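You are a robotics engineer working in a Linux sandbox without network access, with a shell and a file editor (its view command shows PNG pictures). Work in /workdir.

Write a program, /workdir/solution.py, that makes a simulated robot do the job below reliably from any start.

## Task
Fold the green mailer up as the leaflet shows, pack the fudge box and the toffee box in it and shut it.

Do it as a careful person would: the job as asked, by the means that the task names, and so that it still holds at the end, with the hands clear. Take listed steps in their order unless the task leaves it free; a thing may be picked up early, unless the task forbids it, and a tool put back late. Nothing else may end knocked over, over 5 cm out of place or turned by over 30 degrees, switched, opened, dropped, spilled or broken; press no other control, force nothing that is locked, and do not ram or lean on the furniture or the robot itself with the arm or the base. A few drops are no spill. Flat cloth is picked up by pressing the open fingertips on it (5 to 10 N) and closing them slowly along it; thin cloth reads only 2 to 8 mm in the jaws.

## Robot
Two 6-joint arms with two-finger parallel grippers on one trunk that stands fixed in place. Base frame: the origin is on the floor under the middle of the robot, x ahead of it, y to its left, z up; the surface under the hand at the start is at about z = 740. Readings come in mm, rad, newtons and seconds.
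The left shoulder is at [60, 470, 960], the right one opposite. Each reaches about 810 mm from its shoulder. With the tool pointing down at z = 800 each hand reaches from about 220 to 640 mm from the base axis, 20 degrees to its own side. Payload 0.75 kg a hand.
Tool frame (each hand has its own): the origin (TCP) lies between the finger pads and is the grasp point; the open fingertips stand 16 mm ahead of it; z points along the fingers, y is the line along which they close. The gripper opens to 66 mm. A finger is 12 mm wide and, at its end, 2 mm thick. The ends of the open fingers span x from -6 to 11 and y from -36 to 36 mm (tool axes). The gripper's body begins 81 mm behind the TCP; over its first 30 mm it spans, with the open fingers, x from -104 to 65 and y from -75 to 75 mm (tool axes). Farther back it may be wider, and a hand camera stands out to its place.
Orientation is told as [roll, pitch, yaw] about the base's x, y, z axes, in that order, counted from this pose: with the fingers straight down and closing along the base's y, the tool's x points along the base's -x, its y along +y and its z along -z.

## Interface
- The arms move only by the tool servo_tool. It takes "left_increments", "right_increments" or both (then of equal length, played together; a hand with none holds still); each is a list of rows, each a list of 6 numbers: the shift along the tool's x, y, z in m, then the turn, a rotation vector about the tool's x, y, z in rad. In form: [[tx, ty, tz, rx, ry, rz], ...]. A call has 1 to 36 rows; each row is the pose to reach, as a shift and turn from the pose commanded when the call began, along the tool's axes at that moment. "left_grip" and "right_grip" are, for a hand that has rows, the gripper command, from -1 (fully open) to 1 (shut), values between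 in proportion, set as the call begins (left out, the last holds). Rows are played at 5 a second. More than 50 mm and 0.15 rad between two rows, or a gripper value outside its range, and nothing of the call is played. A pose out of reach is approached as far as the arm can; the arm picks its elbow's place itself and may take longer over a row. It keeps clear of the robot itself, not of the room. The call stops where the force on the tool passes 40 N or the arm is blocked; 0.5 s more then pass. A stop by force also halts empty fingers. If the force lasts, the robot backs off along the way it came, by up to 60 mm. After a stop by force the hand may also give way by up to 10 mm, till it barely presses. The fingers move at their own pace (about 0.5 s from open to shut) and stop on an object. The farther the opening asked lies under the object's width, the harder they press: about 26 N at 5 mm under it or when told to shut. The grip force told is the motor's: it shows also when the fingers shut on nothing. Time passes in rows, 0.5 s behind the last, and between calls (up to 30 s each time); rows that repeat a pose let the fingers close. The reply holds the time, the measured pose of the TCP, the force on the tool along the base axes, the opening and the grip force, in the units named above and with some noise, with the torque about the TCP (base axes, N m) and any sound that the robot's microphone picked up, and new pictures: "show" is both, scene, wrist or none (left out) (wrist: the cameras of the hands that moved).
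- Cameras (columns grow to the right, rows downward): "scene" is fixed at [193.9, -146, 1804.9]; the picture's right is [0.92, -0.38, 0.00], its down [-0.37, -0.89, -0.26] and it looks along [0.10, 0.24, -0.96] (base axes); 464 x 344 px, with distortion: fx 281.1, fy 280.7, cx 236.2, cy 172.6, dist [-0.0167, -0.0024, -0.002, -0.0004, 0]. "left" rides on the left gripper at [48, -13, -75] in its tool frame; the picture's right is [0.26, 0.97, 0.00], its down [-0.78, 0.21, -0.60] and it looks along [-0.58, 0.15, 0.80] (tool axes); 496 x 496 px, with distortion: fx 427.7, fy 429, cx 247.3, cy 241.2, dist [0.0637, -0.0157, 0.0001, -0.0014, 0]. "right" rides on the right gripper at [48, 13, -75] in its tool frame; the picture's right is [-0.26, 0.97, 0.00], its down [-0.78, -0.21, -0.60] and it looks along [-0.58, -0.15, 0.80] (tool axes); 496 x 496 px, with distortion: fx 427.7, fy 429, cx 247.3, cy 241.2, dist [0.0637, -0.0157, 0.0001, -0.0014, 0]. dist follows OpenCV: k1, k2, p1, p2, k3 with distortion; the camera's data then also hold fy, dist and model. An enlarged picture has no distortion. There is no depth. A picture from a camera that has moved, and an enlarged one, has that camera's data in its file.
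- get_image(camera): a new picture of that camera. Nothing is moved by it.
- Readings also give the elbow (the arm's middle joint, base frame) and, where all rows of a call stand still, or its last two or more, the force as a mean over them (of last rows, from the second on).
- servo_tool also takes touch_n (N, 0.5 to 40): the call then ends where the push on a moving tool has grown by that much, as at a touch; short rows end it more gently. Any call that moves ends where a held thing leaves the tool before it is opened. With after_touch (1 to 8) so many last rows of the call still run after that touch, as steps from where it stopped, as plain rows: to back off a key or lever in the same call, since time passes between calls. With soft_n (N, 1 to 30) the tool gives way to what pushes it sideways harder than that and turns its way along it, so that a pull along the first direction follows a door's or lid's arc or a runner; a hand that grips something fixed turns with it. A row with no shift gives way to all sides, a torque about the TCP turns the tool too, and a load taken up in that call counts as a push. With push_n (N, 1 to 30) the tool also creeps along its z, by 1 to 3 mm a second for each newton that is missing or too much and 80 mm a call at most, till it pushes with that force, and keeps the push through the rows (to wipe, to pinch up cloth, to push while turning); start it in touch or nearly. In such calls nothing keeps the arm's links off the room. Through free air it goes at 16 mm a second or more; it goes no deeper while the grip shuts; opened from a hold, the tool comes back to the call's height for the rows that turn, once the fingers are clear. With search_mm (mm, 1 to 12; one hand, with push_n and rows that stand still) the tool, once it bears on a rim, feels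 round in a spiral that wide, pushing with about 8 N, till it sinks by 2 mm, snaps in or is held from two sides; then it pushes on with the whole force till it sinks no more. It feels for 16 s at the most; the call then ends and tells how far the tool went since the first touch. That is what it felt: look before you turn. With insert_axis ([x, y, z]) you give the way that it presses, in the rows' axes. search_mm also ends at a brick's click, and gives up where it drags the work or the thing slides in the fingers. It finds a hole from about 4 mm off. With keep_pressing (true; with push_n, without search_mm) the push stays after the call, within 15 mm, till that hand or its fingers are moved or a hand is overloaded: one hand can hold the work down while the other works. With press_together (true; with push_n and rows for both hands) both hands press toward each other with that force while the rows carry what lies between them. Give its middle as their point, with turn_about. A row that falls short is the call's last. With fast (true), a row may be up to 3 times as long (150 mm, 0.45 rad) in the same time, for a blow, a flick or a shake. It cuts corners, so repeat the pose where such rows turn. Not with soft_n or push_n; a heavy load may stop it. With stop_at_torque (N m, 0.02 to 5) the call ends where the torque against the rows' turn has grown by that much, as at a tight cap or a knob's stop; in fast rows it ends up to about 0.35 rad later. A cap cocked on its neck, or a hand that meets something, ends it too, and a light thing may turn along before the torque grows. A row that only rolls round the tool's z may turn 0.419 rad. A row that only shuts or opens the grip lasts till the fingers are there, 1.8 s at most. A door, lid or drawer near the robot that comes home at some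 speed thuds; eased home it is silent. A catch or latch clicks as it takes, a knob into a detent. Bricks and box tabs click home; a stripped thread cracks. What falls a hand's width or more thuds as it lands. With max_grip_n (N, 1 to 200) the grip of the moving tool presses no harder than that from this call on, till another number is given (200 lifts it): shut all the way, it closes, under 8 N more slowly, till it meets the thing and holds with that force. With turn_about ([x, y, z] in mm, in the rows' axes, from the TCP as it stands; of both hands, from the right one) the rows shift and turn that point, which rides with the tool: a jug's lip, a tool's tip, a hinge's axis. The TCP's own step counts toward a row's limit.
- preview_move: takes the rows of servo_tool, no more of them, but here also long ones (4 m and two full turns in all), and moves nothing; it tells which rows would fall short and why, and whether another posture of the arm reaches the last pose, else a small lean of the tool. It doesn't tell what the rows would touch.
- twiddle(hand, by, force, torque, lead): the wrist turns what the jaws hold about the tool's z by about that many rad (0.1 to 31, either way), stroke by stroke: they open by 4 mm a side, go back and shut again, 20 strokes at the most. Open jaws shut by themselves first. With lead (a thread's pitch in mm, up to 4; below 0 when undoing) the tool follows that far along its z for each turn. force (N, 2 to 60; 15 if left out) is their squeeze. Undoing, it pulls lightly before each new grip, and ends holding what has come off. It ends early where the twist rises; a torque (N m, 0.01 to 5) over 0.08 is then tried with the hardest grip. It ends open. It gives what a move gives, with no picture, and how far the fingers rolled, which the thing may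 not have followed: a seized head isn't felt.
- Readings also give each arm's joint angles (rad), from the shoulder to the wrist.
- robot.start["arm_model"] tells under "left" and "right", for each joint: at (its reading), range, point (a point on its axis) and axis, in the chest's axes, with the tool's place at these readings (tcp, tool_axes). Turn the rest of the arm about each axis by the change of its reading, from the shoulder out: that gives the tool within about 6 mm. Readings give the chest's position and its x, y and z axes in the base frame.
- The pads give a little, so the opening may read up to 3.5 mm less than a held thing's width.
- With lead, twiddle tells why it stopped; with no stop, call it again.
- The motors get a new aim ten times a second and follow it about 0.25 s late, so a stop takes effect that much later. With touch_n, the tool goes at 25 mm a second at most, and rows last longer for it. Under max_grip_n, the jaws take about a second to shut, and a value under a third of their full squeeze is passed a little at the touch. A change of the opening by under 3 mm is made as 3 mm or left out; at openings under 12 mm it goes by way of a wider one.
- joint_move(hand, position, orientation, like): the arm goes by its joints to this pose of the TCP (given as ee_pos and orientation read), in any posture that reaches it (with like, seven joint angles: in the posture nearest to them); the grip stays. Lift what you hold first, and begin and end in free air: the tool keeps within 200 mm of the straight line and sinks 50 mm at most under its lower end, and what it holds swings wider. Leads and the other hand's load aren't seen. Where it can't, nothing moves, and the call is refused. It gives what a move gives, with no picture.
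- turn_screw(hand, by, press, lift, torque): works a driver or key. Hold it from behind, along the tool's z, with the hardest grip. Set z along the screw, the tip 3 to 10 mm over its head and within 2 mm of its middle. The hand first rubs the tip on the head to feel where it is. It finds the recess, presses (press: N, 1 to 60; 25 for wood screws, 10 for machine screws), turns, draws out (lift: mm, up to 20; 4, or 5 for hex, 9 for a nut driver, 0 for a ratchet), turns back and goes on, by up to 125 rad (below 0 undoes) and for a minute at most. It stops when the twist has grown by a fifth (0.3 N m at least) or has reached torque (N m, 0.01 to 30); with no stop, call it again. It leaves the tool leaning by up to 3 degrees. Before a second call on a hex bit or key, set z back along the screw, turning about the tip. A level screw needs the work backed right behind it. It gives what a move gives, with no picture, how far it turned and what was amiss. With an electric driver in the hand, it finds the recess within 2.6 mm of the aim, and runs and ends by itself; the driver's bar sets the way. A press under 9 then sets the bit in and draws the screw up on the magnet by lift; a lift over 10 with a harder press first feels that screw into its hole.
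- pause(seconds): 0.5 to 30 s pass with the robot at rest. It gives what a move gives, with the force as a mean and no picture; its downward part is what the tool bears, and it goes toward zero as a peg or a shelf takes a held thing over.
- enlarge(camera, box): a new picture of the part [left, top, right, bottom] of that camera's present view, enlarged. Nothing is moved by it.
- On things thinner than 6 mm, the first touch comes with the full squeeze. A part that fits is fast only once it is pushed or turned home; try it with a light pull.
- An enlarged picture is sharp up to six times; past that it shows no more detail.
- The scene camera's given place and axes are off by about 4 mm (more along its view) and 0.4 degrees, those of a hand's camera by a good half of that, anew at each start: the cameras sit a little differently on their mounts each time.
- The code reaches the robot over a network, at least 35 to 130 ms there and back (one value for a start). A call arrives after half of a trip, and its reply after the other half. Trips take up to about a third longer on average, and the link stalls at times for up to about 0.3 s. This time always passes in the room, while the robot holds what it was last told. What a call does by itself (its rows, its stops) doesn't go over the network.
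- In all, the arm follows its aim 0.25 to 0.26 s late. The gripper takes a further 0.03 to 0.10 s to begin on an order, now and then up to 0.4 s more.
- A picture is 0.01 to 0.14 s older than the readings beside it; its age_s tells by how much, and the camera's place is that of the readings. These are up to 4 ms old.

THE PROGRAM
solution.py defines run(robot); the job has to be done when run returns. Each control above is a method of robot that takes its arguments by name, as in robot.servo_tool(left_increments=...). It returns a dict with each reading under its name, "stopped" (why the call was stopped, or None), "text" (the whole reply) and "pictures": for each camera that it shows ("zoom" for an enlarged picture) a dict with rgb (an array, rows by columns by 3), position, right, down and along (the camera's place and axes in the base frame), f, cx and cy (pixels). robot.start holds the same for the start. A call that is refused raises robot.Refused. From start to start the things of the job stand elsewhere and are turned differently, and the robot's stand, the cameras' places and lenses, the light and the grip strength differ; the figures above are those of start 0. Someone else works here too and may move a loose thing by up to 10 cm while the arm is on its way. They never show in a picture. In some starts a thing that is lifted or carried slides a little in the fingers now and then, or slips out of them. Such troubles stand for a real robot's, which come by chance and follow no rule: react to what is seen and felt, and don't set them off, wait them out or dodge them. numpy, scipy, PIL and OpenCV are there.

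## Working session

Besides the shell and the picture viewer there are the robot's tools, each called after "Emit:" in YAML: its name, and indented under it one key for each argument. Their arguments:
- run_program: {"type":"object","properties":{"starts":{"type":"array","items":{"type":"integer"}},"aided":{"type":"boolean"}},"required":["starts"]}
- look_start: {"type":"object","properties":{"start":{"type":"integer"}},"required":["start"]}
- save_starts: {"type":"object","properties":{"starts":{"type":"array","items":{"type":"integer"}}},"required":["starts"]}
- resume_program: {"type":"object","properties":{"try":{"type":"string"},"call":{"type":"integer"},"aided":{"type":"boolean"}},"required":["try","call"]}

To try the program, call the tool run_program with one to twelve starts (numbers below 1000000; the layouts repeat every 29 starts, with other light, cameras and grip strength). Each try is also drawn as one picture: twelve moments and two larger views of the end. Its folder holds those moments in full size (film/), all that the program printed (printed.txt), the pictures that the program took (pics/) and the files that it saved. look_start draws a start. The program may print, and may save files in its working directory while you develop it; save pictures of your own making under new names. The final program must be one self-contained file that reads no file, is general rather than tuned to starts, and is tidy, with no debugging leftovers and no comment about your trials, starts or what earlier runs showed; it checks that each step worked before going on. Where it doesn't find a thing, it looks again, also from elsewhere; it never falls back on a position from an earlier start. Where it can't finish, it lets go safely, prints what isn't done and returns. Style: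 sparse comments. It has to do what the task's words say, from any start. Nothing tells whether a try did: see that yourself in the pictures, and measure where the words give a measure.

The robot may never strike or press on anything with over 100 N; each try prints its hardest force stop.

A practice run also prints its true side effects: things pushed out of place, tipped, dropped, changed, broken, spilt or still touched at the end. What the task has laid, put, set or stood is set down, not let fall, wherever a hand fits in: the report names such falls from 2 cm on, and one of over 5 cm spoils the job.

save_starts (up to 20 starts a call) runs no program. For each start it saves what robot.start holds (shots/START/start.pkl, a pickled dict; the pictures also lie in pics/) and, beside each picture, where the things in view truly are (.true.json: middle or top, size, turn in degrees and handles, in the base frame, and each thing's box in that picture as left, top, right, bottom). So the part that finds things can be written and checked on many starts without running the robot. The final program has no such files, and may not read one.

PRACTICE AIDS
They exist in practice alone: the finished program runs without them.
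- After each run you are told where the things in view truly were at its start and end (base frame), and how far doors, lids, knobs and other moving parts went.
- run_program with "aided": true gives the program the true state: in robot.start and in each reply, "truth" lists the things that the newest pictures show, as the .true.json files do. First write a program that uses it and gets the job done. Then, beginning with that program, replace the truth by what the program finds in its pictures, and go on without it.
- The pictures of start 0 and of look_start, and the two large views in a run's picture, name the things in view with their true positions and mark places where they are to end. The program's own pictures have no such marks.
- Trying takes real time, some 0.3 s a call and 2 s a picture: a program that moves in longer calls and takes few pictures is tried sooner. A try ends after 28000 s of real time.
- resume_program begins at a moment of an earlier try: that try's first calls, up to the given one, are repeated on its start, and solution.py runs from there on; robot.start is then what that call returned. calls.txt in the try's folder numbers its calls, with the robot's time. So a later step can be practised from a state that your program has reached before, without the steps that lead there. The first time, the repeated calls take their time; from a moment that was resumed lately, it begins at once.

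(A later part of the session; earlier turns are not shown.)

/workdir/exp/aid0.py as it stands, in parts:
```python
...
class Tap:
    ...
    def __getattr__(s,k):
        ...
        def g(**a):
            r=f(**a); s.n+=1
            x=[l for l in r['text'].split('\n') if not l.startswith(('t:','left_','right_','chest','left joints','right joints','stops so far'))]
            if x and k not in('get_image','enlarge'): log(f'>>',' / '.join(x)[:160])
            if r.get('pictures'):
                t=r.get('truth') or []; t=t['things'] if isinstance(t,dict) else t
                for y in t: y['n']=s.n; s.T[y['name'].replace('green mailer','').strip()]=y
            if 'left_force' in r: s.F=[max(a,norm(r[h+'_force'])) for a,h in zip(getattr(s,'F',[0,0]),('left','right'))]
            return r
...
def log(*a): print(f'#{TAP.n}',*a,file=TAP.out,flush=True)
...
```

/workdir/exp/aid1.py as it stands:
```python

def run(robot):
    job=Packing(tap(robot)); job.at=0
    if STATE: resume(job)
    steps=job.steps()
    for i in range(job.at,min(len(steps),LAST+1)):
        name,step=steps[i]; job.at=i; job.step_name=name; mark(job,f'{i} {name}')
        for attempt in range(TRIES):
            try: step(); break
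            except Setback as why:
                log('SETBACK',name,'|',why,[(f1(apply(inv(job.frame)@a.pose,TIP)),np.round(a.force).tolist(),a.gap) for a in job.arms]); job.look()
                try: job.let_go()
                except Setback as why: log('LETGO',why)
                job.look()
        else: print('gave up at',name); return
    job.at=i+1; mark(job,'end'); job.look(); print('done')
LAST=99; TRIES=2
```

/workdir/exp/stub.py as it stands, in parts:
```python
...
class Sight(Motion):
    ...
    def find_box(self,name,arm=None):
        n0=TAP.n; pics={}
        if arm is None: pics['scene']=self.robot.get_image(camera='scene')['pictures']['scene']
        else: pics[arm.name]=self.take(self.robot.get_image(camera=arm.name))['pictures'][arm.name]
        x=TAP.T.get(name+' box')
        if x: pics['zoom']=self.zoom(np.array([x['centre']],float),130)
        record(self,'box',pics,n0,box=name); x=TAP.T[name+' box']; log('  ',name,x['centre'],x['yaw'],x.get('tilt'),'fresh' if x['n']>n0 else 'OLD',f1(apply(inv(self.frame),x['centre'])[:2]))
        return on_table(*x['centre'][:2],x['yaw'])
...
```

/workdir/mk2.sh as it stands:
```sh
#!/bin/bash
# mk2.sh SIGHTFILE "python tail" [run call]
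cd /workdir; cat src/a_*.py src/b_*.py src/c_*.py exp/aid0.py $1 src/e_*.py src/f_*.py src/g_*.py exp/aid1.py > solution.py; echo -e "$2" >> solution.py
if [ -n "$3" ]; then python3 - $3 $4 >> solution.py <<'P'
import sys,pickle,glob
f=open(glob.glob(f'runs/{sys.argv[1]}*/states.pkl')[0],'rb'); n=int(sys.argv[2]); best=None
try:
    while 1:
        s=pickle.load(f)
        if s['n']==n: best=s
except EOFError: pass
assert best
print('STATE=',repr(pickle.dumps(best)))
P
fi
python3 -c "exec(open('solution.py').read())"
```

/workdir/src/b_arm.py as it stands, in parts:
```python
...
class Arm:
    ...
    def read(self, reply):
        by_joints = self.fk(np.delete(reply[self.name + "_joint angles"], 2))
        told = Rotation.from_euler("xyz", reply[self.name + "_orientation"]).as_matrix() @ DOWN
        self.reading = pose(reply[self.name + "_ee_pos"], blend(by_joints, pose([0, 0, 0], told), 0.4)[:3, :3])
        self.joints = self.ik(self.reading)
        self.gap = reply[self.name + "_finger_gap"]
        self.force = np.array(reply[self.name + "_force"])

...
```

Emit:
run_program:
  starts: [0,9,15,18]
  aided: true

```text
start 0: the program crashed; ended at 0 s after 3 calls; force stops 0; side effects: none; picture: runs/061_start0/film.png
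truly, at the start (base frame, mm): green mailer middle [302.0, 195.0, 741.0], turned -84.0 degrees; fudge box middle [382.0, 495.0, 751.0], turned 18.0 degrees; green mailer inside top [306.0, 196.0, 743.0], turned -84.0 degrees; toffee box middle [359.0, -255.0, 750.0], turned -170.0 degrees; green mailer left inner wall middle [280.0, 412.0, 741.0], turned to 0.0 degrees (shut 90.0, open 0.0); green mailer right wall top middle [320.0, 15.0, 741.0], turned to 0.0 degrees (shut 90.0, open 0.0); green mailer right inner wall middle [324.0, -22.0, 741.0], turned to 0.0 degrees (shut 90.0, open 0.0); green mailer left wall top middle [284.0, 375.0, 741.0], turned to 0.0 degrees (shut 90.0, open 0.0); green mailer right outer wall middle [317.0, 53.0, 741.0], turned to 0.0 degrees (shut 90.0, open 0.0); green mailer left back ear middle [388.0, 340.0, 741.0], turned to 0.0 degrees (shut 90.0, open 0.0); green mailer right back ear middle [415.0, 71.0, 741.0], turned to 0.0 degrees (shut 90.0, open 0.0); green mailer left outer wall middle [288.0, 338.0, 741.0], turned to 0.0 degrees (shut 90.0, open 0.0); green mailer right front ear middle [217.0, 51.0, 741.0], turned to -0.0 degrees (shut 90.0, open 0.0); green mailer left lid wing middle [491.0, 338.0, 741.0], turned to 0.0 degrees (shut 90.0, open 0.0); green mailer right lid wing middle [515.0, 93.0, 741.0], turned to 0.0 degrees (shut 90.0, open 0.0); green mailer left front ear middle [190.0, 320.0, 741.0], turned to -0.0 degrees (shut 90.0, open 0.0)
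truly, at the end (base frame, mm): green mailer middle [302.0, 195.0, 741.0], turned -84.0 degrees; fudge box middle [382.0, 495.0, 751.0], turned 18.0 degrees; green mailer inside top [306.0, 196.0, 743.0], turned -84.0 degrees; toffee box middle [359.0, -255.0, 750.0], turned -170.0 degrees; green mailer left inner wall middle [280.0, 412.0, 741.0], turned to 0.0 degrees (shut 90.0, open 0.0); green mailer right wall top middle [320.0, 15.0, 741.0], turned to 0.0 degrees (shut 90.0, open 0.0); green mailer right inner wall middle [324.0, -22.0, 741.0], turned to 0.0 degrees (shut 90.0, open 0.0); green mailer left wall top middle [284.0, 375.0, 741.0], turned to 0.0 degrees (shut 90.0, open 0.0); green mailer right outer wall middle [317.0, 53.0, 741.0], turned to 0.0 degrees (shut 90.0, open 0.0); green mailer left back ear middle [388.0, 340.0, 741.0], turned to 0.0 degrees (shut 90.0, open 0.0); green mailer right back ear middle [415.0, 71.0, 741.0], turned to 0.0 degrees (shut 90.0, open 0.0); green mailer left outer wall middle [288.0, 338.0, 741.0], turned to 0.0 degrees (shut 90.0, open 0.0); green mailer right front ear middle [217.0, 51.0, 741.0], turned to -0.0 degrees (shut 90.0, open 0.0); green mailer left lid wing middle [491.0, 338.0, 741.0], turned to 0.0 degrees (shut 90.0, open 0.0); green mailer right lid wing middle [515.0, 93.0, 741.0], turned to 0.0 degrees (shut 90.0, open 0.0); green mailer left front ear middle [190.0, 320.0, 741.0], turned to -0.0 degrees (shut 90.0, open 0.0)
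truly, parts that move: green mailer left inner wall turns from 90 (shut) to 0 (open) degrees: 0 at the start, 0 to 0 on the way, 0 at the end; green mailer right wall top turns from 90 (shut) to 0 (open) degrees: 0 at the start, 0 to 0 on the way, 0 at the end; green mailer right inner wall turns from 90 (shut) to 0 (open) degrees: 0 at the start, 0 to 0 on the way, 0 at the end; green mailer left wall top turns from 90 (shut) to 0 (open) degrees: 0 at the start, 0 to 0 on the way, 0 at the end; green mailer right outer wall turns from 90 (shut) to 0 (open) degrees: 0 at the start, 0 to 0 on the way, 0 at the end; green mailer left back ear turns from 90 (shut) to 0 (open) degrees: 0 at the start, 0 to 0 on the way, 0 at the end; green mailer right back ear turns from 90 (shut) to 0 (open) degrees: 0 at the start, 0 to 0 on the way, 0 at the end; green mailer left outer wall turns from 90 (shut) to 0 (open) degrees: 0 at the start, 0 to 0 on the way, 0 at the end
Traceback (most recent call last):
  File "solution.py", line 1096, in run
    try: step(); break
         ~~~~^^
  File "solution.py", line 1060, in prepare
    self.calibrate()
    ~~~~~~~~~~~~~~^^
  File "solution.py", line 401, in calibrate
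    self.look(); V=[]; M=self.frame; C=on_table(np.clip(M[0,3],285,310),np.clip(M[1,3],-50,50),0)
    ~~~~~~~~~^^
  File "solution.py", line 388, in look
    for a in self.arms: pics[a.name]=self.take(self.robot.get_image(camera=a.name))['pictures'][a.name]
                                     ~~~~~~~~~^^^^^^^^^^^^^^^^^^^^^^^^^^^^^^^^^^^^^
  File "solution.py", line 176, in take
    arm.read(reply)
    ~~~~~~~~^^^^^^^
  File "solution.py", line 99, in read
    by_joints = self.fk(np.delete(reply[self.name + "_joint angles"], 2))
                                  ~~~~~^^^^^^^^^^^^^^^^^^^^^^^^^^^^^
KeyError: 'left_joint angles'

start 9: the program crashed; ended at 0 s after 3 calls; force stops 0; side effects: none; picture: runs/061_start9/film.png
truly, at the start (base frame, mm): green mailer middle [329.0, -77.0, 741.0], turned -130.0 degrees; fudge box middle [374.0, 345.0, 751.0], turned -173.0 degrees; green mailer inside top [332.0, -79.0, 743.0], turned -130.0 degrees; toffee box middle [322.0, -391.0, 750.0], turned 53.0 degrees; green mailer right back ear middle [320.0, -244.0, 741.0], turned to 0.0 degrees (shut 90.0, open 0.0); green mailer back wall middle [407.0, -141.0, 741.0], turned to -0.0 degrees (shut 90.0, open 0.0); green mailer right lid wing middle [406.0, -300.0, 741.0], turned to 0.0 degrees (shut 90.0, open 0.0); green mailer right outer wall middle [238.0, -187.0, 741.0], turned to 0.0 degrees (shut 90.0, open 0.0); green mailer lid middle [484.0, -205.0, 741.0], turned to 0.0 degrees (shut 90.0, open 0.0); green mailer right wall top middle [214.0, -216.0, 741.0], turned to 0.0 degrees (shut 90.0, open 0.0); green mailer left front ear middle [339.0, 91.0, 741.0], turned to -0.0 degrees (shut 90.0, open 0.0); green mailer right inner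 wall middle [190.0, -245.0, 741.0], turned to 0.0 degrees (shut 90.0, open 0.0); green mailer front wall middle [252.0, -12.0, 741.0], turned to 0.0 degrees (shut 90.0, open 0.0); green mailer left outer wall middle [421.0, 33.0, 741.0], turned to 0.0 degrees (shut 90.0, open 0.0); green mailer tuck flap middle [558.0, -266.0, 741.0], turned to -0.0 degrees (shut 90.0, open 0.0); green mailer right front ear middle [166.0, -117.0, 741.0], turned to -0.0 degrees (shut 90.0, open 0.0)
truly, at the end (base frame, mm): green mailer middle [329.0, -77.0, 741.0], turned -130.0 degrees; fudge box middle [374.0, 345.0, 751.0], turned -173.0 degrees; green mailer inside top [332.0, -79.0, 743.0], turned -130.0 degrees; toffee box middle [322.0, -391.0, 750.0], turned 53.0 degrees; green mailer right back ear middle [320.0, -244.0, 741.0], turned to 0.0 degrees (shut 90.0, open 0.0); green mailer back wall middle [407.0, -141.0, 741.0], turned to -0.0 degrees (shut 90.0, open 0.0); green mailer right lid wing middle [406.0, -300.0, 741.0], turned to 0.0 degrees (shut 90.0, open 0.0); green mailer right outer wall middle [238.0, -187.0, 741.0], turned to 0.0 degrees (shut 90.0, open 0.0); green mailer lid middle [484.0, -205.0, 741.0], turned to 0.0 degrees (shut 90.0, open 0.0); green mailer right wall top middle [214.0, -216.0, 741.0], turned to 0.0 degrees (shut 90.0, open 0.0); green mailer right inner wall middle [190.0, -245.0, 741.0], turned to 0.0 degrees (shut 90.0, open 0.0); green mailer left front ear middle [339.0, 91.0, 741.0], turned to -0.0 degrees (shut 90.0, open 0.0); green mailer front wall middle [252.0, -12.0, 741.0], turned to 0.0 degrees (shut 90.0, open 0.0); green mailer tuck flap middle [558.0, -266.0, 741.0], turned to -0.0 degrees (shut 90.0, open 0.0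); green mailer left outer wall middle [421.0, 33.0, 741.0], turned to 0.0 degrees (shut 90.0, open 0.0); green mailer right front ear middle [166.0, -117.0, 741.0], turned to -0.0 degrees (shut 90.0, open 0.0)
truly, parts that move: green mailer right back ear turns from 90 (shut) to 0 (open) degrees: 0 at the start, 0 to 0 on the way, 0 at the end; green mailer back wall turns from 90 (shut) to 0 (open) degrees: -0 at the start, -0 to -0 on the way, -0 at the end; green mailer right lid wing turns from 90 (shut) to 0 (open) degrees: 0 at the start, 0 to 0 on the way, 0 at the end; green mailer right outer wall turns from 90 (shut) to 0 (open) degrees: 0 at the start, 0 to 0 on the way, 0 at the end; green mailer lid turns from 90 (shut) to 0 (open) degrees: 0 at the start, 0 to 0 on the way, 0 at the end; green mailer right wall top turns from 90 (shut) to 0 (open) degrees: 0 at the start, 0 to 0 on the way, 0 at the end; green mailer left front ear turns from 90 (shut) to 0 (open) degrees: -0 at the start, -0 to -0 on the way, -0 at the end; green mailer right inner wall turns from 90 (shut) to 0 (open) degrees: 0 at the start, 0 to 0 on the way, 0 at the end
Traceback (most recent call last):
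  File "solution.py", line 1096, in run
    try: step(); break
         ~~~~^^
  File "solution.py", line 1060, in prepare
    self.calibrate()
    ~~~~~~~~~~~~~~^^
  File "solution.py", line 401, in calibrate
    self.look(); V=[]; M=self.frame; C=on_table(np.clip(M[0,3],285,310),np.clip(M[1,3],-50,50),0)
    ~~~~~~~~~^^
  File "solution.py", line 388, in look
    for a in self.arms: pics[a.name]=self.take(self.robot.get_image(camera=a.name))['pictures'][a.name]
                                     ~~~~~~~~~^^^^^^^^^^^^^^^^^^^^^^^^^^^^^^^^^^^^^
  File "solution.py", line 176, in take
    arm.read(reply)
    ~~~~~~~~^^^^^^^
  File "solution.py", line 99, in read
    by_joints = self.fk(np.delete(reply[self.name + "_joint angles"], 2))
                                  ~~~~~^^^^^^^^^^^^^^^^^^^^^^^^^^^^^
KeyError: 'left_joint angles'

start 15: the program crashed; ended at 0 s after 3 calls; force stops 0; side effects: none; picture: runs/061_start15/film.png
truly, at the start (base frame, mm): green mailer middle [296.0, -104.0, 741.0], turned -68.0 degrees; fudge box middle [388.0, 326.0, 751.0], turned -117.0 degrees; green mailer inside top [300.0, -102.0, 743.0], turned -68.0 degrees; toffee box middle [436.0, -494.0, 750.0], turned 154.0 degrees; green mailer left outer wall middle [244.0, 29.0, 741.0], turned to 0.0 degrees (shut 90.0, open 0.0); green mailer left back ear middle [340.0, 58.0, 741.0], turned to 0.0 degrees (shut 90.0, open 0.0); green mailer left wall top middle [230.0, 64.0, 741.0], turned to 0.0 degrees (shut 90.0, open 0.0); green mailer right inner wall middle [376.0, -307.0, 741.0], turned to 0.0 degrees (shut 90.0, open 0.0); green mailer left inner wall middle [216.0, 99.0, 741.0], turned to 0.0 degrees (shut 90.0, open 0.0); green mailer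 right wall top middle [363.0, -272.0, 741.0], turned to 0.0 degrees (shut 90.0, open 0.0); green mailer right outer wall middle [349.0, -237.0, 741.0], turned to 0.0 degrees (shut 90.0, open 0.0); green mailer back wall middle [391.0, -67.0, 741.0], turned to -0.0 degrees (shut 90.0, open 0.0); green mailer left front ear middle [154.0, -15.0, 741.0], turned to -0.0 degrees (shut 90.0, open 0.0); green mailer left lid wing middle [439.0, 85.0, 741.0], turned to 0.0 degrees (shut 90.0, open 0.0); green mailer right back ear middle [439.0, -193.0, 741.0], turned to 0.0 degrees (shut 90.0, open 0.0); green mailer right front ear middle [253.0, -266.0, 741.0], turned to -0.0 degrees (shut 90.0, open 0.0)
truly, at the end (base frame, mm): green mailer middle [296.0, -104.0, 741.0], turned -68.0 degrees; fudge box middle [388.0, 326.0, 751.0], turned -117.0 degrees; green mailer inside top [300.0, -102.0, 743.0], turned -68.0 degrees; toffee box middle [436.0, -494.0, 750.0], turned 154.0 degrees; green mailer left outer wall middle [244.0, 29.0, 741.0], turned to 0.0 degrees (shut 90.0, open 0.0); green mailer left back ear middle [340.0, 58.0, 741.0], turned to 0.0 degrees (shut 90.0, open 0.0); green mailer left wall top middle [230.0, 64.0, 741.0], turned to 0.0 degrees (shut 90.0, open 0.0); green mailer right inner wall middle [376.0, -307.0, 741.0], turned to 0.0 degrees (shut 90.0, open 0.0); green mailer left inner wall middle [216.0, 99.0, 741.0], turned to 0.0 degrees (shut 90.0, open 0.0); green mailer right wall top middle [363.0, -272.0, 741.0], turned to 0.0 degrees (shut 90.0, open 0.0); green mailer right outer wall middle [349.0, -237.0, 741.0], turned to 0.0 degrees (shut 90.0, open 0.0); green mailer back wall middle [391.0, -67.0, 741.0], turned to -0.0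 degrees (shut 90.0, open 0.0); green mailer left front ear middle [154.0, -15.0, 741.0], turned to -0.0 degrees (shut 90.0, open 0.0); green mailer left lid wing middle [439.0, 85.0, 741.0], turned to 0.0 degrees (shut 90.0, open 0.0); green mailer right back ear middle [439.0, -193.0, 741.0], turned to 0.0 degrees (shut 90.0, open 0.0); green mailer right front ear middle [253.0, -266.0, 741.0], turned to -0.0 degrees (shut 90.0, open 0.0)
truly, parts that move: green mailer left outer wall turns from 90 (shut) to 0 (open) degrees: 0 at the start, 0 to 0 on the way, 0 at the end; green mailer left back ear turns from 90 (shut) to 0 (open) degrees: 0 at the start, 0 to 0 on the way, 0 at the end; green mailer left wall top turns from 90 (shut) to 0 (open) degrees: 0 at the start, 0 to 0 on the way, 0 at the end; green mailer right inner wall turns from 90 (shut) to 0 (open) degrees: 0 at the start, 0 to 0 on the way, 0 at the end; green mailer left inner wall turns from 90 (shut) to 0 (open) degrees: 0 at the start, 0 to 0 on the way, 0 at the end; green mailer right wall top turns from 90 (shut) to 0 (open) degrees: 0 at the start, 0 to 0 on the way, 0 at the end; green mailer right outer wall turns from 90 (shut) to 0 (open) degrees: 0 at the start, 0 to 0 on the way, 0 at the end; green mailer back wall turns from 90 (shut) to 0 (open) degrees: -0 at the start, -0 to -0 on the way, -0 at the end
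Traceback (most recent call last):
  File "solution.py", line 1096, in run
    try: step(); break
         ~~~~^^
  File "solution.py", line 1060, in prepare
    self.calibrate()
    ~~~~~~~~~~~~~~^^
  File "solution.py", line 401, in calibrate
    self.look(); V=[]; M=self.frame; C=on_table(np.clip(M[0,3],285,310),np.clip(M[1,3],-50,50),0)
    ~~~~~~~~~^^
  File "solution.py", line 388, in look
    for a in self.arms: pics[a.name]=self.take(self.robot.get_image(camera=a.name))['pictures'][a.name]
                                     ~~~~~~~~~^^^^^^^^^^^^^^^^^^^^^^^^^^^^^^^^^^^^^
  File "solution.py", line 176, in take
    arm.read(reply)
    ~~~~~~~~^^^^^^^
  File "solution.py", line 99, in read
    by_joints = self.fk(np.delete(reply[self.name + "_joint angles"], 2))
                                  ~~~~~^^^^^^^^^^^^^^^^^^^^^^^^^^^^^
KeyError: 'left_joint angles'

start 18: the program crashed; ended at 1 s after 3 calls; force stops 0; side effects: none; picture: runs/061_start18/film.png
truly, at the start (base frame, mm): green mailer middle [344.0, -173.0, 741.0], turned -119.0 degrees; fudge box middle [378.0, 340.0, 751.0], turned -25.0 degrees; green mailer inside top [347.0, -175.0, 743.0], turned -119.0 degrees; toffee box middle [402.0, -476.0, 750.0], turned 59.0 degrees; green mailer right back ear middle [365.0, -340.0, 741.0], turned to 0.0 degrees (shut 90.0, open 0.0); green mailer right wall top middle [255.0, -331.0, 741.0], turned to 0.0 degrees (shut 90.0, open 0.0); green mailer right lid wing middle [459.0, -379.0, 741.0], turned to 0.0 degrees (shut 90.0, open 0.0); green mailer right outer wall middle [274.0, -298.0, 741.0], turned to 0.0 degrees (shut 90.0, open 0.0); green mailer right inner wall middle [237.0, -363.0, 741.0], turned to 0.0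 degrees (shut 90.0, open 0.0); green mailer back wall middle [432.0, -223.0, 741.0], turned to -0.0 degrees (shut 90.0, open 0.0); green mailer left front ear middle [323.0, -7.0, 741.0], turned to -0.0 degrees (shut 90.0, open 0.0); green mailer lid middle [519.0, -271.0, 741.0], turned to 0.0 degrees (shut 90.0, open 0.0); green mailer right front ear middle [191.0, -242.0, 741.0], turned to -0.0 degrees (shut 90.0, open 0.0); green mailer front wall middle [256.0, -124.0, 741.0], turned to 0.0 degrees (shut 90.0, open 0.0); green mailer left outer wall middle [414.0, -48.0, 741.0], turned to 0.0 degrees (shut 90.0, open 0.0); green mailer left wall top middle [432.0, -15.0, 741.0], turned to 0.0 degrees (shut 90.0, open 0.0)
truly, at the end (base frame, mm): green mailer middle [344.0, -173.0, 741.0], turned -119.0 degrees; fudge box middle [378.0, 340.0, 751.0], turned -25.0 degrees; green mailer inside top [347.0, -175.0, 743.0], turned -119.0 degrees; toffee box middle [402.0, -476.0, 750.0], turned 59.0 degrees; green mailer right back ear middle [365.0, -340.0, 741.0], turned to 0.0 degrees (shut 90.0, open 0.0); green mailer right wall top middle [255.0, -331.0, 741.0], turned to 0.0 degrees (shut 90.0, open 0.0); green mailer right lid wing middle [459.0, -379.0, 741.0], turned to 0.0 degrees (shut 90.0, open 0.0); green mailer right outer wall middle [274.0, -298.0, 741.0], turned to 0.0 degrees (shut 90.0, open 0.0); green mailer right inner wall middle [237.0, -363.0, 741.0], turned to 0.0 degrees (shut 90.0, open 0.0); green mailer back wall middle [432.0, -223.0, 741.0], turned to -0.0 degrees (shut 90.0, open 0.0); green mailer left front ear middle [323.0, -7.0, 741.0], turned to -0.0 degrees (shut 90.0, open 0.0); green mailer lid middle [519.0, -271.0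, 741.0], turned to 0.0 degrees (shut 90.0, open 0.0); green mailer right front ear middle [191.0, -242.0, 741.0], turned to -0.0 degrees (shut 90.0, open 0.0); green mailer front wall middle [256.0, -124.0, 741.0], turned to 0.0 degrees (shut 90.0, open 0.0); green mailer left outer wall middle [414.0, -48.0, 741.0], turned to 0.0 degrees (shut 90.0, open 0.0); green mailer left wall top middle [432.0, -15.0, 741.0], turned to 0.0 degrees (shut 90.0, open 0.0)
truly, parts that move: green mailer right back ear turns from 90 (shut) to 0 (open) degrees: 0 at the start, 0 to 0 on the way, 0 at the end; green mailer right wall top turns from 90 (shut) to 0 (open) degrees: 0 at the start, 0 to 0 on the way, 0 at the end; green mailer right lid wing turns from 90 (shut) to 0 (open) degrees: 0 at the start, 0 to 0 on the way, 0 at the end; green mailer right outer wall turns from 90 (shut) to 0 (open) degrees: 0 at the start, 0 to 0 on the way, 0 at the end; green mailer right inner wall turns from 90 (shut) to 0 (open) degrees: 0 at the start, 0 to 0 on the way, 0 at the end; green mailer back wall turns from 90 (shut) to 0 (open) degrees: -0 at the start, -0 to -0 on the way, -0 at the end; green mailer left front ear turns from 90 (shut) to 0 (open) degrees: -0 at the start, -0 to -0 on the way, -0 at the end; green mailer lid turns from 90 (shut) to 0 (open) degrees: 0 at the start, 0 to 0 on the way, 0 at the end
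Traceback (most recent call last):
  File "solution.py", line 1096, in run
    try: step(); break
         ~~~~^^
  File "solution.py", line 1060, in prepare
    self.calibrate()
    ~~~~~~~~~~~~~~^^
  File "solution.py", line 401, in calibrate
    self.look(); V=[]; M=self.frame; C=on_table(np.clip(M[0,3],285,310),np.clip(M[1,3],-50,50),0)
    ~~~~~~~~~^^
  File "solution.py", line 388, in look
    for a in self.arms: pics[a.name]=self.take(self.robot.get_image(camera=a.name))['pictures'][a.name]
                                     ~~~~~~~~~^^^^^^^^^^^^^^^^^^^^^^^^^^^^^^^^^^^^^
  File "solution.py", line 176, in take
    arm.read(reply)
    ~~~~~~~~^^^^^^^
  File "solution.py", line 99, in read
    by_joints = self.fk(np.delete(reply[self.name + "_joint angles"], 2))
                                  ~~~~~^^^^^^^^^^^^^^^^^^^^^^^^^^^^^
KeyError: 'left_joint angles'
```

```bash
cd /workdir && sed -i "s/pics\[a.name\]=self.take(self.robot.get_image(camera=a.name))\['pictures'\]\[a.name\]/pics[a.name]=self.robot.get_image(camera=a.name)['pictures'][a.name]/; s/pics\[arm.name\]=self.take(self.robot.get_image(camera=arm.name))\['pictures'\]\[arm.name\]/pics[arm.name]=self.robot.get_image(camera=arm.name)['pictures'][arm.name]/" exp/stub.py && grep -n get_image exp/stub.py | cut -c1-160 && python3 - <<'P'
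s=open('/workdir/exp/aid1.py').read()
s=s.replace("def run(robot):\n","def run(robot):\n    try: run_(robot)\n    except Exception:\n        import traceback; log('CRASH',traceback.format_exc()); print('crash')\ndef run_(robot):\n")
open('/workdir/exp/aid1.py','w').write(s)
s=open('/workdir/exp/aid0.py').read()
s=s.replace("if x and k not in","if any(x) and k not in")
open('/workdir/exp/aid0.py','w').write(s)
P
./mk2.sh exp/stub.py "" && cat > lg3.sh <<'E'
#!/bin/bash
# lg3.sh RUN [start] [from MARK index] [width]
for d in /workdir/runs/$1_start${2:-*}; do echo "== $d"; awk -v m="MARK ${3:-0} " 'index($0,m){p=1} p' $d/log.txt | cut -c1-${4:-170}; done
E
chmod +x lg3.sh
```

```text
44:            pics['scene']=self.robot.get_image(camera='scene')['pictures']['scene']; M,_=true_state(TAP.T); self.frame=M; self.seen=True
46:        for a in self.arms: pics[a.name]=self.robot.get_image(camera=a.name)['pictures'][a.name]
52:        if arm is None: pics['scene']=self.robot.get_image(camera='scene')['pictures']['scene']
53:        else: pics[arm.name]=self.robot.get_image(camera=arm.name)['pictures'][arm.name]
```

Emit:
run_program:
  starts: [9]
  aided: true

```text
start 9: the program ran to its end; ended at 349 s after 247 calls; force stops 0; side effects: none; picture: runs/062_start9/film.png
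truly, at the start (base frame, mm): green mailer middle [329.0, -77.0, 741.0], turned -130.0 degrees; fudge box middle [374.0, 345.0, 751.0], turned -173.0 degrees; green mailer inside top [332.0, -79.0, 743.0], turned -130.0 degrees; toffee box middle [322.0, -391.0, 750.0], turned 53.0 degrees; green mailer right back ear middle [320.0, -244.0, 741.0], turned to 0.0 degrees (shut 90.0, open 0.0); green mailer back wall middle [407.0, -141.0, 741.0], turned to -0.0 degrees (shut 90.0, open 0.0); green mailer right lid wing middle [406.0, -300.0, 741.0], turned to 0.0 degrees (shut 90.0, open 0.0); green mailer right outer wall middle [238.0, -187.0, 741.0], turned to 0.0 degrees (shut 90.0, open 0.0); green mailer lid middle [484.0, -205.0, 741.0], turned to 0.0 degrees (shut 90.0, open 0.0); green mailer right wall top middle [214.0, -216.0, 741.0], turned to 0.0 degrees (shut 90.0, open 0.0); green mailer left front ear middle [339.0, 91.0, 741.0], turned to -0.0 degrees (shut 90.0, open 0.0); green mailer right inner wall middle [190.0, -245.0, 741.0], turned to 0.0 degrees (shut 90.0, open 0.0); green mailer front wall middle [252.0, -12.0, 741.0], turned to 0.0 degrees (shut 90.0, open 0.0); green mailer left outer wall middle [421.0, 33.0, 741.0], turned to 0.0 degrees (shut 90.0, open 0.0); green mailer tuck flap middle [558.0, -266.0, 741.0], turned to -0.0 degrees (shut 90.0, open 0.0); green mailer right front ear middle [166.0, -117.0, 741.0], turned to -0.0 degrees (shut 90.0, open 0.0)
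truly, at the end (base frame, mm): green mailer middle [408.0, -3.0, 741.0], turned -92.0 degrees; fudge box middle [388.0, 444.0, 751.0], turned 180.0 degrees; green mailer inside top [412.0, -3.0, 743.0], turned -92.0 degrees; toffee box middle [384.0, -447.0, 750.0], turned 0.0 degrees; green mailer right inner wall middle [402.0, -221.0, 742.0], turned to 0.1 degrees (shut 90.0, open 0.0); green mailer left inner wall middle [415.0, 215.0, 742.0], turned to -0.0 degrees (shut 90.0, open 0.0); green mailer right wall top middle [403.0, -184.0, 742.0], turned to 0.3 degrees (shut 90.0, open 0.0); green mailer left wall top middle [414.0, 177.0, 742.0], turned to 0.2 degrees (shut 90.0, open 0.0); green mailer right lid wing middle [491.0, -129.0, 875.0], turned to 0.1 degrees (shut 90.0, open 0.0); green mailer left lid wing middle [498.0, 117.0, 875.0], turned to 0.9 degrees (shut 90.0, open 0.0); green mailer right outer wall middle [404.0, -146.0, 742.0], turned to 0.0 degrees (shut 90.0, open 0.0); green mailer left outer wall middle [413.0, 140.0, 742.0], turned to 0.0 degrees (shut 90.0, open 0.0); green mailer left front ear middle [313.0, 135.0, 742.0], turned to 0.1 degrees (shut 90.0, open 0.0); green mailer right front ear middle [304.0, -135.0, 742.0], turned to 0.6 degrees (shut 90.0, open 0.0); green mailer right back ear middle [479.0, -141.0, 774.0], turned to -3.6 degrees (shut 90.0, open 0.0); green mailer left back ear middle [487.0, 129.0, 774.0], turned to -3.6 degrees (shut 90.0, open 0.0)
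truly, parts that move: green mailer right back ear turns from 90 (shut) to 0 (open) degrees: 0 at the start, -3.6 to 0 on the way, -3.6 at the end; green mailer back wall turns from 90 (shut) to 0 (open) degrees: -0 at the start, -0 to 115.8 on the way, 78.8 at the end; green mailer right lid wing turns from 90 (shut) to 0 (open) degrees: 0 at the start, 0 to 0.1 on the way, 0.1 at the end; green mailer right outer wall turns from 90 (shut) to 0 (open) degrees: 0 at the start, 0 to 0.7 on the way, 0 at the end; green mailer lid turns from 90 (shut) to 0 (open) degrees: 0 at the start, -0.7 to 19.7 on the way, 5.3 at the end; green mailer right wall top turns from 90 (shut) to 0 (open) degrees: 0 at the start, 0 to 0.3 on the way, 0.3 at the end; green mailer left front ear turns from 90 (shut) to 0 (open) degrees: -0 at the start, -0 to 0.1 on the way, 0.1 at the end; green mailer right inner wall turns from 90 (shut) to 0 (open) degrees: 0 at the start, 0 to 0.1 on the way, 0.1 at the end
gave up at the front wall
```

```bash
cd /workdir && ./lg3.sh 062
```

```text
== /workdir/runs/062_start9
#0 MARK 0 laying out the work t 0 Fmax [0, 0]
#4    (329,-77,-39.6) F0 B0 l0 t0 |e0,- s0,-,- w- |e0,0 s0,0,0 w0
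#13    (329,-77,-39.5) F- B0 l0 t0 |e0,0 s0,0,0 w0 |e-,0 s0,-,- w0
#13 cal [-0.0, -0.0, 0.0] [-0.5, 0.2, -0.6, 0.8, 2.0, 2.2] [0.8, 0.2, -0.1, -1.7, 0.0, -0.8] 0.49
#15    toffee [322.0, -391.0, 750.0] 53.0 0 fresh [194.5, -247.1]
#17    toffee [322.0, -391.0, 750.0] 53.0 0 fresh [194.5, -247.1]
#20    toffee [322.0, -391.0, 750.0] 53.0 0 fresh [194.5, -247.1]
#32    fudge [374.0, 345.0, 751.0] -173.0 0 fresh [-233.7, 353.8]
#34    fudge [374.0, 345.0, 751.0] -173.0 0 fresh [-233.7, 353.8]
#37    fudge [374.0, 345.0, 751.0] -173.0 0 fresh [-233.7, 353.8]
#51    (329,-77,-39.5) F- B0 l0 t0 |e0,- s0,0,0 w- |e-,0 s0,0,0 w0
#56    (329,-77,-39.6) F0 B0 l0 t- |e0,0 s0,-,- w- |e0,0 s0,0,0 w0
#66    (307,-12,-44.1) F- B0 l0 t0 |e0,- s0,0,0 w- |e-,0 s0,0,0 w0
#71    (307,-12,-44.1) F- B- l- t- |e0,0 s0,0,0 w0 |e0,0 s0,0,0 w0
#81    (299,-15,-10.9) F- B0 l- t- |e0,0 s0,0,0 w- |e0,0 s0,0,0 w0
#86    (299,-15,-10.9) F- B- l- t- |e0,0 s0,0,0 w0 |e0,0 s0,0,0 w0
#96    (292,-3,-2.7) F- B- l- t- |e0,0 s0,0,0 w0 |e0,0 s0,0,0 w0
#99    (292,-3,-2.7) F- B- l- t- |e0,0 s0,0,0 w0 |e0,0 s0,0,0 w0
#108    (292,-3,-2.6) F- B0 l0 t0 |e-,0 s0,0,0 w0 |e-,0 s0,0,- w0
#108 cal [-0.1, -0.0, 0.5] [-0.6, 0.0, -0.5, 0.9, 2.2, 2.0] [0.8, 0.1, -0.2, -1.7, -0.2, -0.9] 0.38
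#108 MARK 1 the back wall t 132 Fmax [19.0, 25.0]
#112    (292,-3,-2.6) F- B0 l0 t0 |e-,0 s0,0,0 w0 |e-,0 s0,0,- w0
#124    (292,-4,-3.1) F- B0 l0 t0 |e-,0 s0,0,0 w2 |e-,0 s0,0,- w0
#131    (292,-3,-3.4) F- B0 l0 t0 |e-,0 s0,0,0 w34 |e-,0 s0,0,- w0
#137    (293,-3,-3.3) F0 B0 l0 t0 |e-,0 s0,-,- w34 |e0,0 s0,0,0 w-
#150    (290,-2,-1.8) F1 B56 l7 t0 |e-,0 s0,-,- w-1 |e0,0 s0,0,0 w-
#154    (405,1,1.0) F1 B56 l6 t0 |e-,0 s0,-,- w-1 |e0,0 s0,0,0 w-
#165    (401,2,2.7) F- B- l5 t0 |e-,-4 s0,0,0 w1 |e1,-4 s0,0,0 w-
#165 MARK 2 the front wall t 233 Fmax [21.0, 25.0]
#170    (401,2,2.8) F1 B79 l5 t0 |e0,- s0,-,- w- |e1,-4 s0,0,0 w0
#181    (408,-1,-1.1) F0 B79 l5 t- |e0,- s0,0,- w- |e1,-4 s0,0,0 w0
#188    (408,-1,-1.1) F0 B79 l5 t- |e0,- s0,0,- w- |e1,-4 s0,0,0 w0
#188 SETBACK the front wall | the front wall stays flat [([-104.8, 45.8, 89.1], [5.0, -10.0, -5.0], 65.9), ([-15.0, -54.4, 3.7], [3.0, 1.0, 19.0], 0.0)]
#191    (408,-1,-1.1) F0 B79 l5 t- |e0,- s0,0,- w- |e1,-4 s0,0,0 w0
#206    (408,-1,-1.1) F- B- l- t- |e0,-4 s0,0,0 w1 |e1,-4 s0,0,0 w0
#212    (408,-1,-1.1) F0 B79 l5 t0 |e0,- s0,-,- w- |e1,-4 s0,0,0 w0
#223    (408,-1,-1.1) F0 B79 l5 t- |e0,- s0,0,- w- |e1,-4 s0,0,0 w0
#230    (409,-3,-1.9) F0 B79 l5 t- |e0,- s0,0,- w- |e1,-4 s0,0,0 w0
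#230 SETBACK the front wall | the front wall stays flat [([-106.2, 45.9, 90.1], [5.0, -10.0, -5.0], 65.9), ([-14.5, -54.1, 3.7], [5.0, 5.0, 16.0], 0.0)]
#233    (409,-3,-1.9) F0 B79 l5 t- |e0,- s0,0,- w- |e1,-4 s0,0,0 w0
#247    (408,-3,-1.8) F- B- l- t- |e0,-4 s0,0,0 w1 |e1,-4 s0,0,0 w0
```

View /workdir/runs/062_start9/film.png

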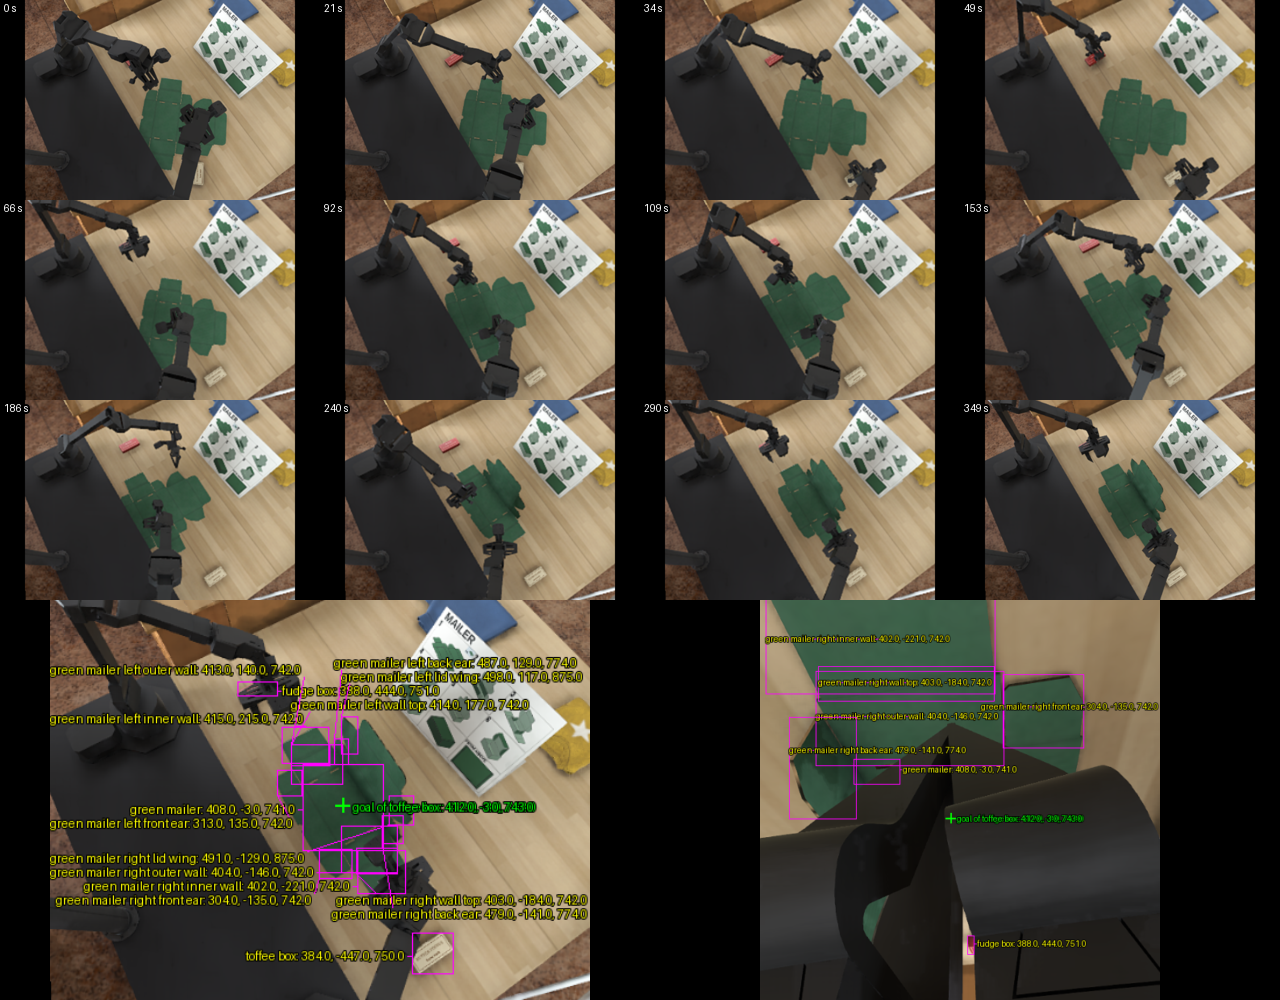

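```bash
cd /workdir && cat exp/h.py | cut -c1-330; echo ------; cat exp/x11.py | cut -c1-300; echo -----; cat runs/030*/log.txt | cut -c1-200 | head -50
```

```text
MIRROR=np.diag([1.,-1,1,1])
def hand(yaw,tilt=0,toward=90): return rz(toward)@ry(tilt)@rz(yaw-toward)@DOWN
def own(b,arm,T): return b.M@(T if arm.side>0 else MIRROR@T@MIRROR)
def go(b,paths,**k): return b.move({a:[own(b,a,T) for T in (p if isinstance(p,list) else [p])] for a,p in paths.items()},**k)
def on(panel,u,v,z,R,**ang): return unfold({k.replace('_',' '):x for k,x in ang.items()})[panel]@at([u,v,z],R)
def hold(b,arm,u,v,R,n=14,z=CARD):
    go(b,{arm:[at([u,v,z+20],R),at([u,v,z+6],R)]},grip=1); go(b,{arm:at([u,v,z-1.5],R)},step=4,rest=1); say(arm,'landed',b.M); b.move({arm:arm.bearing(arm.pose,[0,0,0 if DRY else -n])},rest=1); say(arm,'holds',b.M)
def unhold(b,arm,up=25):
    b.move({arm:[arm.pose,pose([0,0,up])@arm.pose]},step=10)

def push(b,arm,T,F):
    F=np.array(F,float)*[1,arm.side,1]
    return own(b,arm,T) if DRY else arm.bearing(own(b,arm,T),b.M[:3,:3]@F)
REF={'front wall':(-66.5,0),'back wall':(66.5,0),'lid':(135.6,0),'tuck flap':(265.1,0)}
for s,n in ((1,'left'),(-1,'right')): REF.update({n+' outer wall':(0,108.3*s),n+' wall top':(0,177.4*s),n+' inner wall':(0,184.2*s),n+' front ear':(-101.3*1,105*s),n+' back ear':(101.3,105*s)})

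def refind(b,tag='',cams=('scene',)):
    T=tr(tag,cams)
    if DRY: return T
    A={k:T[k]['now'] for k in T if 'now' in T[k]}
    P=[];Q=[]
    for n,x in T.items():
        if n in REF and 'pivot' in x and (n.endswith('outer wall') or n in('front wall','back wall') or abs(x['pivot'][2]-741)<1.5 and 'inner' not in n and 'top' not in n and 'ear' not in n): P.append(REF[n]); Q.append(x['pivot'][:2])
    if len(P)<2: return T
    P,Q=np.array(P),np.array(Q); a,c=P-P.mean(0),Q-Q.mean(0)
    y=np.degrees(np.arctan2((a[:,0]*c[:,1]-a[:,1]*c[:,0]).sum(),(a*c).sum())); t=Q.mean(0)-rz(y)[:2,:2]@P.mean(0)
    b.M=on_table(*t,y); log('   M',f1(t),f1(y))
    return T
PAD=TIP+[0,33,0]
def lift(b,arm,C,r,upto,force=8,stiff=2,R=hand(0,8),point=PAD,start=0,out=(20,5)):
    def Q(a,dr=0,dz=0): return C@at([0,(r+dr)*cos(a),max(0,(r+dr)*sin(a)-start)+dz-.5],R,point)
    def A(a):
        f=force*(1-a/200); g=stiff*min(1,a/12); return push(b,arm,Q(a),C[:3,:3]@[0,-f*cos(a)-g*sin(a),-f*sin(a)+g*cos(a)])
    go(b,{arm:[Q(0,12,20),Q(0,9,7)]},grip=-1)
    go(b,{arm:[Q(0,6),Q(0,-.5)]},step=3)
    if not start: b.move({arm:A(0)},step=4)
    b.move({arm:[A(a) for a in (3,7,12,18,24,31,38,46,54,62,70,80,90) if a<=upto and r*sin(a)>start]},step=6); say(arm,'arc',b.M,point); tr('arc',('scene',arm.name))
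    go(b,{arm:[pose(C[:3,:3]@[0,12,0])@Q(upto),Q(upto*.5,out[0],out[1])]},step=15)
def keyed(x,xs,keys): return [np.interp(x,xs,k) for k in zip(*keys)]
HA,HB,HC=hand(-166,28,68),hand(-147,22,116),hand(-185,14,123)
def ear(b,arm,wall,wa,upto=150,wait=12):
    name=f'left {wall} ear'; s=1 if wall=='back' else -1
    keys=[(-85,50,60),(-80,51,62),(-88,52,86),(-75,44,104),(-80,30,125),(-82,24,160),(-73,25,160),(-60,28,165)] if s>0 else [(-165,12,90)]*8
    def P(th,r=50 if s>0 else 44,n=5 if s>0 else 9,up=0):
        return at(apply(unfold({wall:wa,name:th})[name],[s*(66.5+(35 if s>0 else 40)),EAR_V+r,-n])+[0,0,up],hand(*keyed(th,[0,30,55,72,84,96,120,147],keys)))
    swing(b,{arm:P(-25,110,up=70)},grip=1); go(b,{arm:[P(-25,70,up=15),P(-25)]})
    expect(**{f'{arm.name} {wall} ear':upto})
    go(b,{arm:[P(th) for th in np.linspace(-10,upto,12)]},step=12); say(arm,'ear',b.M); tr('over',('scene',arm.name))
    if wait: TAP.pause(seconds=wait); tr('held',('scene',arm.name))
    expect(**{f'{arm.name} {wall} ear':88})
    go(b,{arm:[P(th) for th in np.linspace(upto-15,65,5)]+[P(55,65,12,10),P(45,120,20,70)]},step=20); refind(b,'free',('scene',arm.name))

def swing(b,paths,**k):
    out={}
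    for a,p in paths.items():
        q=a.ik(a.goal); out[a]=[]
        for T in (p if isinstance(p,list) else [p]):
            e=a.ik(own(b,a,T)); n=int(np.ceil(max(np.abs(e-q)/[.07,.07,.07,.13,.13,.13])+1e-6))
            out[a]+=[a.fk(q+(e-q)*(i+1)/n) for i in range(n)]; q=e
    return b.move(out,step=45,turn=8,**k)
def brief(tag,*names,cams=('scene',)):
    T={}
    for c in cams: T.update(things(TAP.get_image(camera=c)))
    m=T.get('',{})
    log(tag,m.get('centre'),m.get('yaw'),m.get('tilt'),*[f"{n}={T.get(n,{}).get('now')}" for n in names])
SIDE=at([-60,240,130],hand(-100,25,90))
------
def run(robot):
    b=Motion(tap(robot)); L,R=b.arms; resume(b); expect(back=80)
    HA,HB=hand(-166,28,68),hand(-147,22,116)
    go(b,{L:[at([20,230,170],hand(120,40)),at([-60,150,110],hand(90,10)),at([-150,30,60],rz(90)@hand(0,8),PAD)],R:[at([-60,200,100],hand(-100,20,120)),at([-14,70,60],HA)]},grip=-1)
    hold(b,R,-14,48,HA,16)
    C=pose([FRONT_U,28,0],rz(90))
    lift(b,L,C,69,31,10,4); refind(b,'free',('scene','left')); mark(b)
    lift(b,L,C,69,90,6,4,start=8); refind(b,'free',('scene','left')); mark(b)
    expect(front=44)
    unhold(b,R); hold(b,R,38,76,HB,16); mark(b)
    def Q(a,r,dz=0): return C@at([0,r*cos(a),r*sin(a)+dz],hand(0,np.interp(a,[70,160],[8,22])),PAD)
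    go(b,{L:[Q(35,85,-8),Q(40,74,-8)]})
    def A(a):
        f=np.interp(a,[45,70,110,150],[3,4,4,0]); g=np.interp(a,[45,60,150],[0,4,8])
        T=Q(a,69,-8) if a<=90 else Q(a,61)
        return push(b,L,T,C[:3,:3]@[0,-f*cos(a)-g*sin(a),-f*sin(a)+g*cos(a)])
    for aa in ((46,54,62,70),(80,90,100),(110,120,130),(140,150,156)):
        expect(front=aa[-1]); b.move({L:[A(a) for a in aa]},step=8); say(L,'arc',b.M,PAD); tr('arc',('scene','left'))
    TAP.pause(seconds=15); tr('held',('scene','left'))
    expect(front=85)
    go(b,{L:[Q(a,61) for a in (150,135,120,105,90,75)]+[Q(70,90,10)]},step=15); refind(b,'free',('scene','left')); mark(b)
-----
#65 landed r tip [-12.0, -46.0, 4.5] err [2.0, 2.0, 3.4] F [-7, -7, 7] gap 0.0
#66 holds r tip [-11.7, -45.9, 4.1] err [9.6, 10.3, 21.0] F [0, 2, 18] gap 0.0
#70 arc l tip [-108.2, 32.1, 38.5] err [0.5, -0.4, 2.0] F [0, -1, -4] gap 65.5
#72 arc ([399.0, 7.0, 741.0], -1.0, 0) F 4 B 81 lid 2 tk - |L fe 0 be - w 0,0,- wg - |R fe 0 be -1 w 0,0,0 wg 0
#75 free ([399.0, 7.0, 741.0], -1.0, 0) F 4 B 81 lid 2 tk - |L fe 0 be - w 0,0,- wg - |R fe 0 be -1 w 0,0,0 wg 0
#75    M [399.2, 6.8] -0.5
#75 MARK  t 113.9
#78 arc l tip [-68.7, 27.6, 58.5] err [-8.3, -4.9, 0.9] F [-11, 10, 3] gap 66.0
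#80 arc ([401.0, 7.0, 741.0], -1.0, 0) F 87 B 81 lid 2 tk - |L fe 0 be -1 w 0,-,- wg 10 |R fe 0 be -1 w 0,0,0 wg -
#83 free ([401.0, 7.0, 741.0], -1.0, 0) F 42 B 81 lid 2 tk - |L fe 0 be - w 0,0,- wg - |R fe 0 be -1 w 0,0,0 wg 0
#83    M [400.5, 6.5] -1.3
#83 MARK  t 124.2
#86 landed r tip [38.9, -75.8, 2.6] err [0.9, 0.2, 1.5] F [-4, -4, 4] gap 0.0
#87 holds r tip [38.5, -76.1, 2.2] err [11.4, 11.5, 23.1] F [10, 11, 16] gap 0.0
#87 MARK  t 129.8
#89 arc l tip [-85.9, 29.9, 56.1] err [-5.0, -2.6, 0.2] F [-9, 8, 2] gap 66.0
#91 arc ([401.0, 7.0, 742.0], -1.0, 0) F 72 B 81 lid 2 tk - |L fe 0 be -1 w 0,-,- wg - |R fe 0 be -1 w 0,0,0 wg 0
#92 arc l tip [-52.9, 32.0, 57.9] err [-3.7, -2.4, 2.5] F [-9, 10, 3] gap 66.0
#94 arc ([402.0, 7.0, 741.0], -2.0, 0) F 102 B 81 lid 2 tk - |L fe 0 be -1 w 0,-,- wg - |R fe 0 be -1 w 0,0,0 wg 0
#95 arc l tip [-24.8, 31.7, 43.6] err [-1.8, -3.3, 3.8] F [-6, 7, 4] gap 65.8
#97 arc ([402.0, 7.0, 741.0], -2.0, 0) F 134 B 81 lid 2 tk - |L fe 0 be -1 w 0,-,- wg 10 |R fe 0 be -1 w 0,0,- wg 0
#98 arc l tip [-12.6, 28.8, 32.3] err [-3.4, -6.7, 16.8] F [-9, 7, 20] gap 66.0
#100 arc ([404.0, 7.0, 741.0], -3.0, 0) F 148 B 80 lid 2 tk - |L fe -29 be -1 w 0,-,- wg - |R fe -29 be -1 w 0,0,0 wg 0
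#103 held ([404.0, 7.0, 741.0], -3.0, 0) F 156 B 80 lid 2 tk - |L fe -63 be -1 w 0,-,- wg - |R fe -63 be -1 w 0,0,0 wg 0
#106 free ([404.0, 7.0, 741.0], -3.0, 0) F 93 B 80 lid 2 tk - |L fe -35 be - w 0,-,- wg 10 |R fe -35 be -1 w 0,0,0 wg 0
#106    M [404.5, 7.0] -2.8
#106 MARK  t 156.8
```

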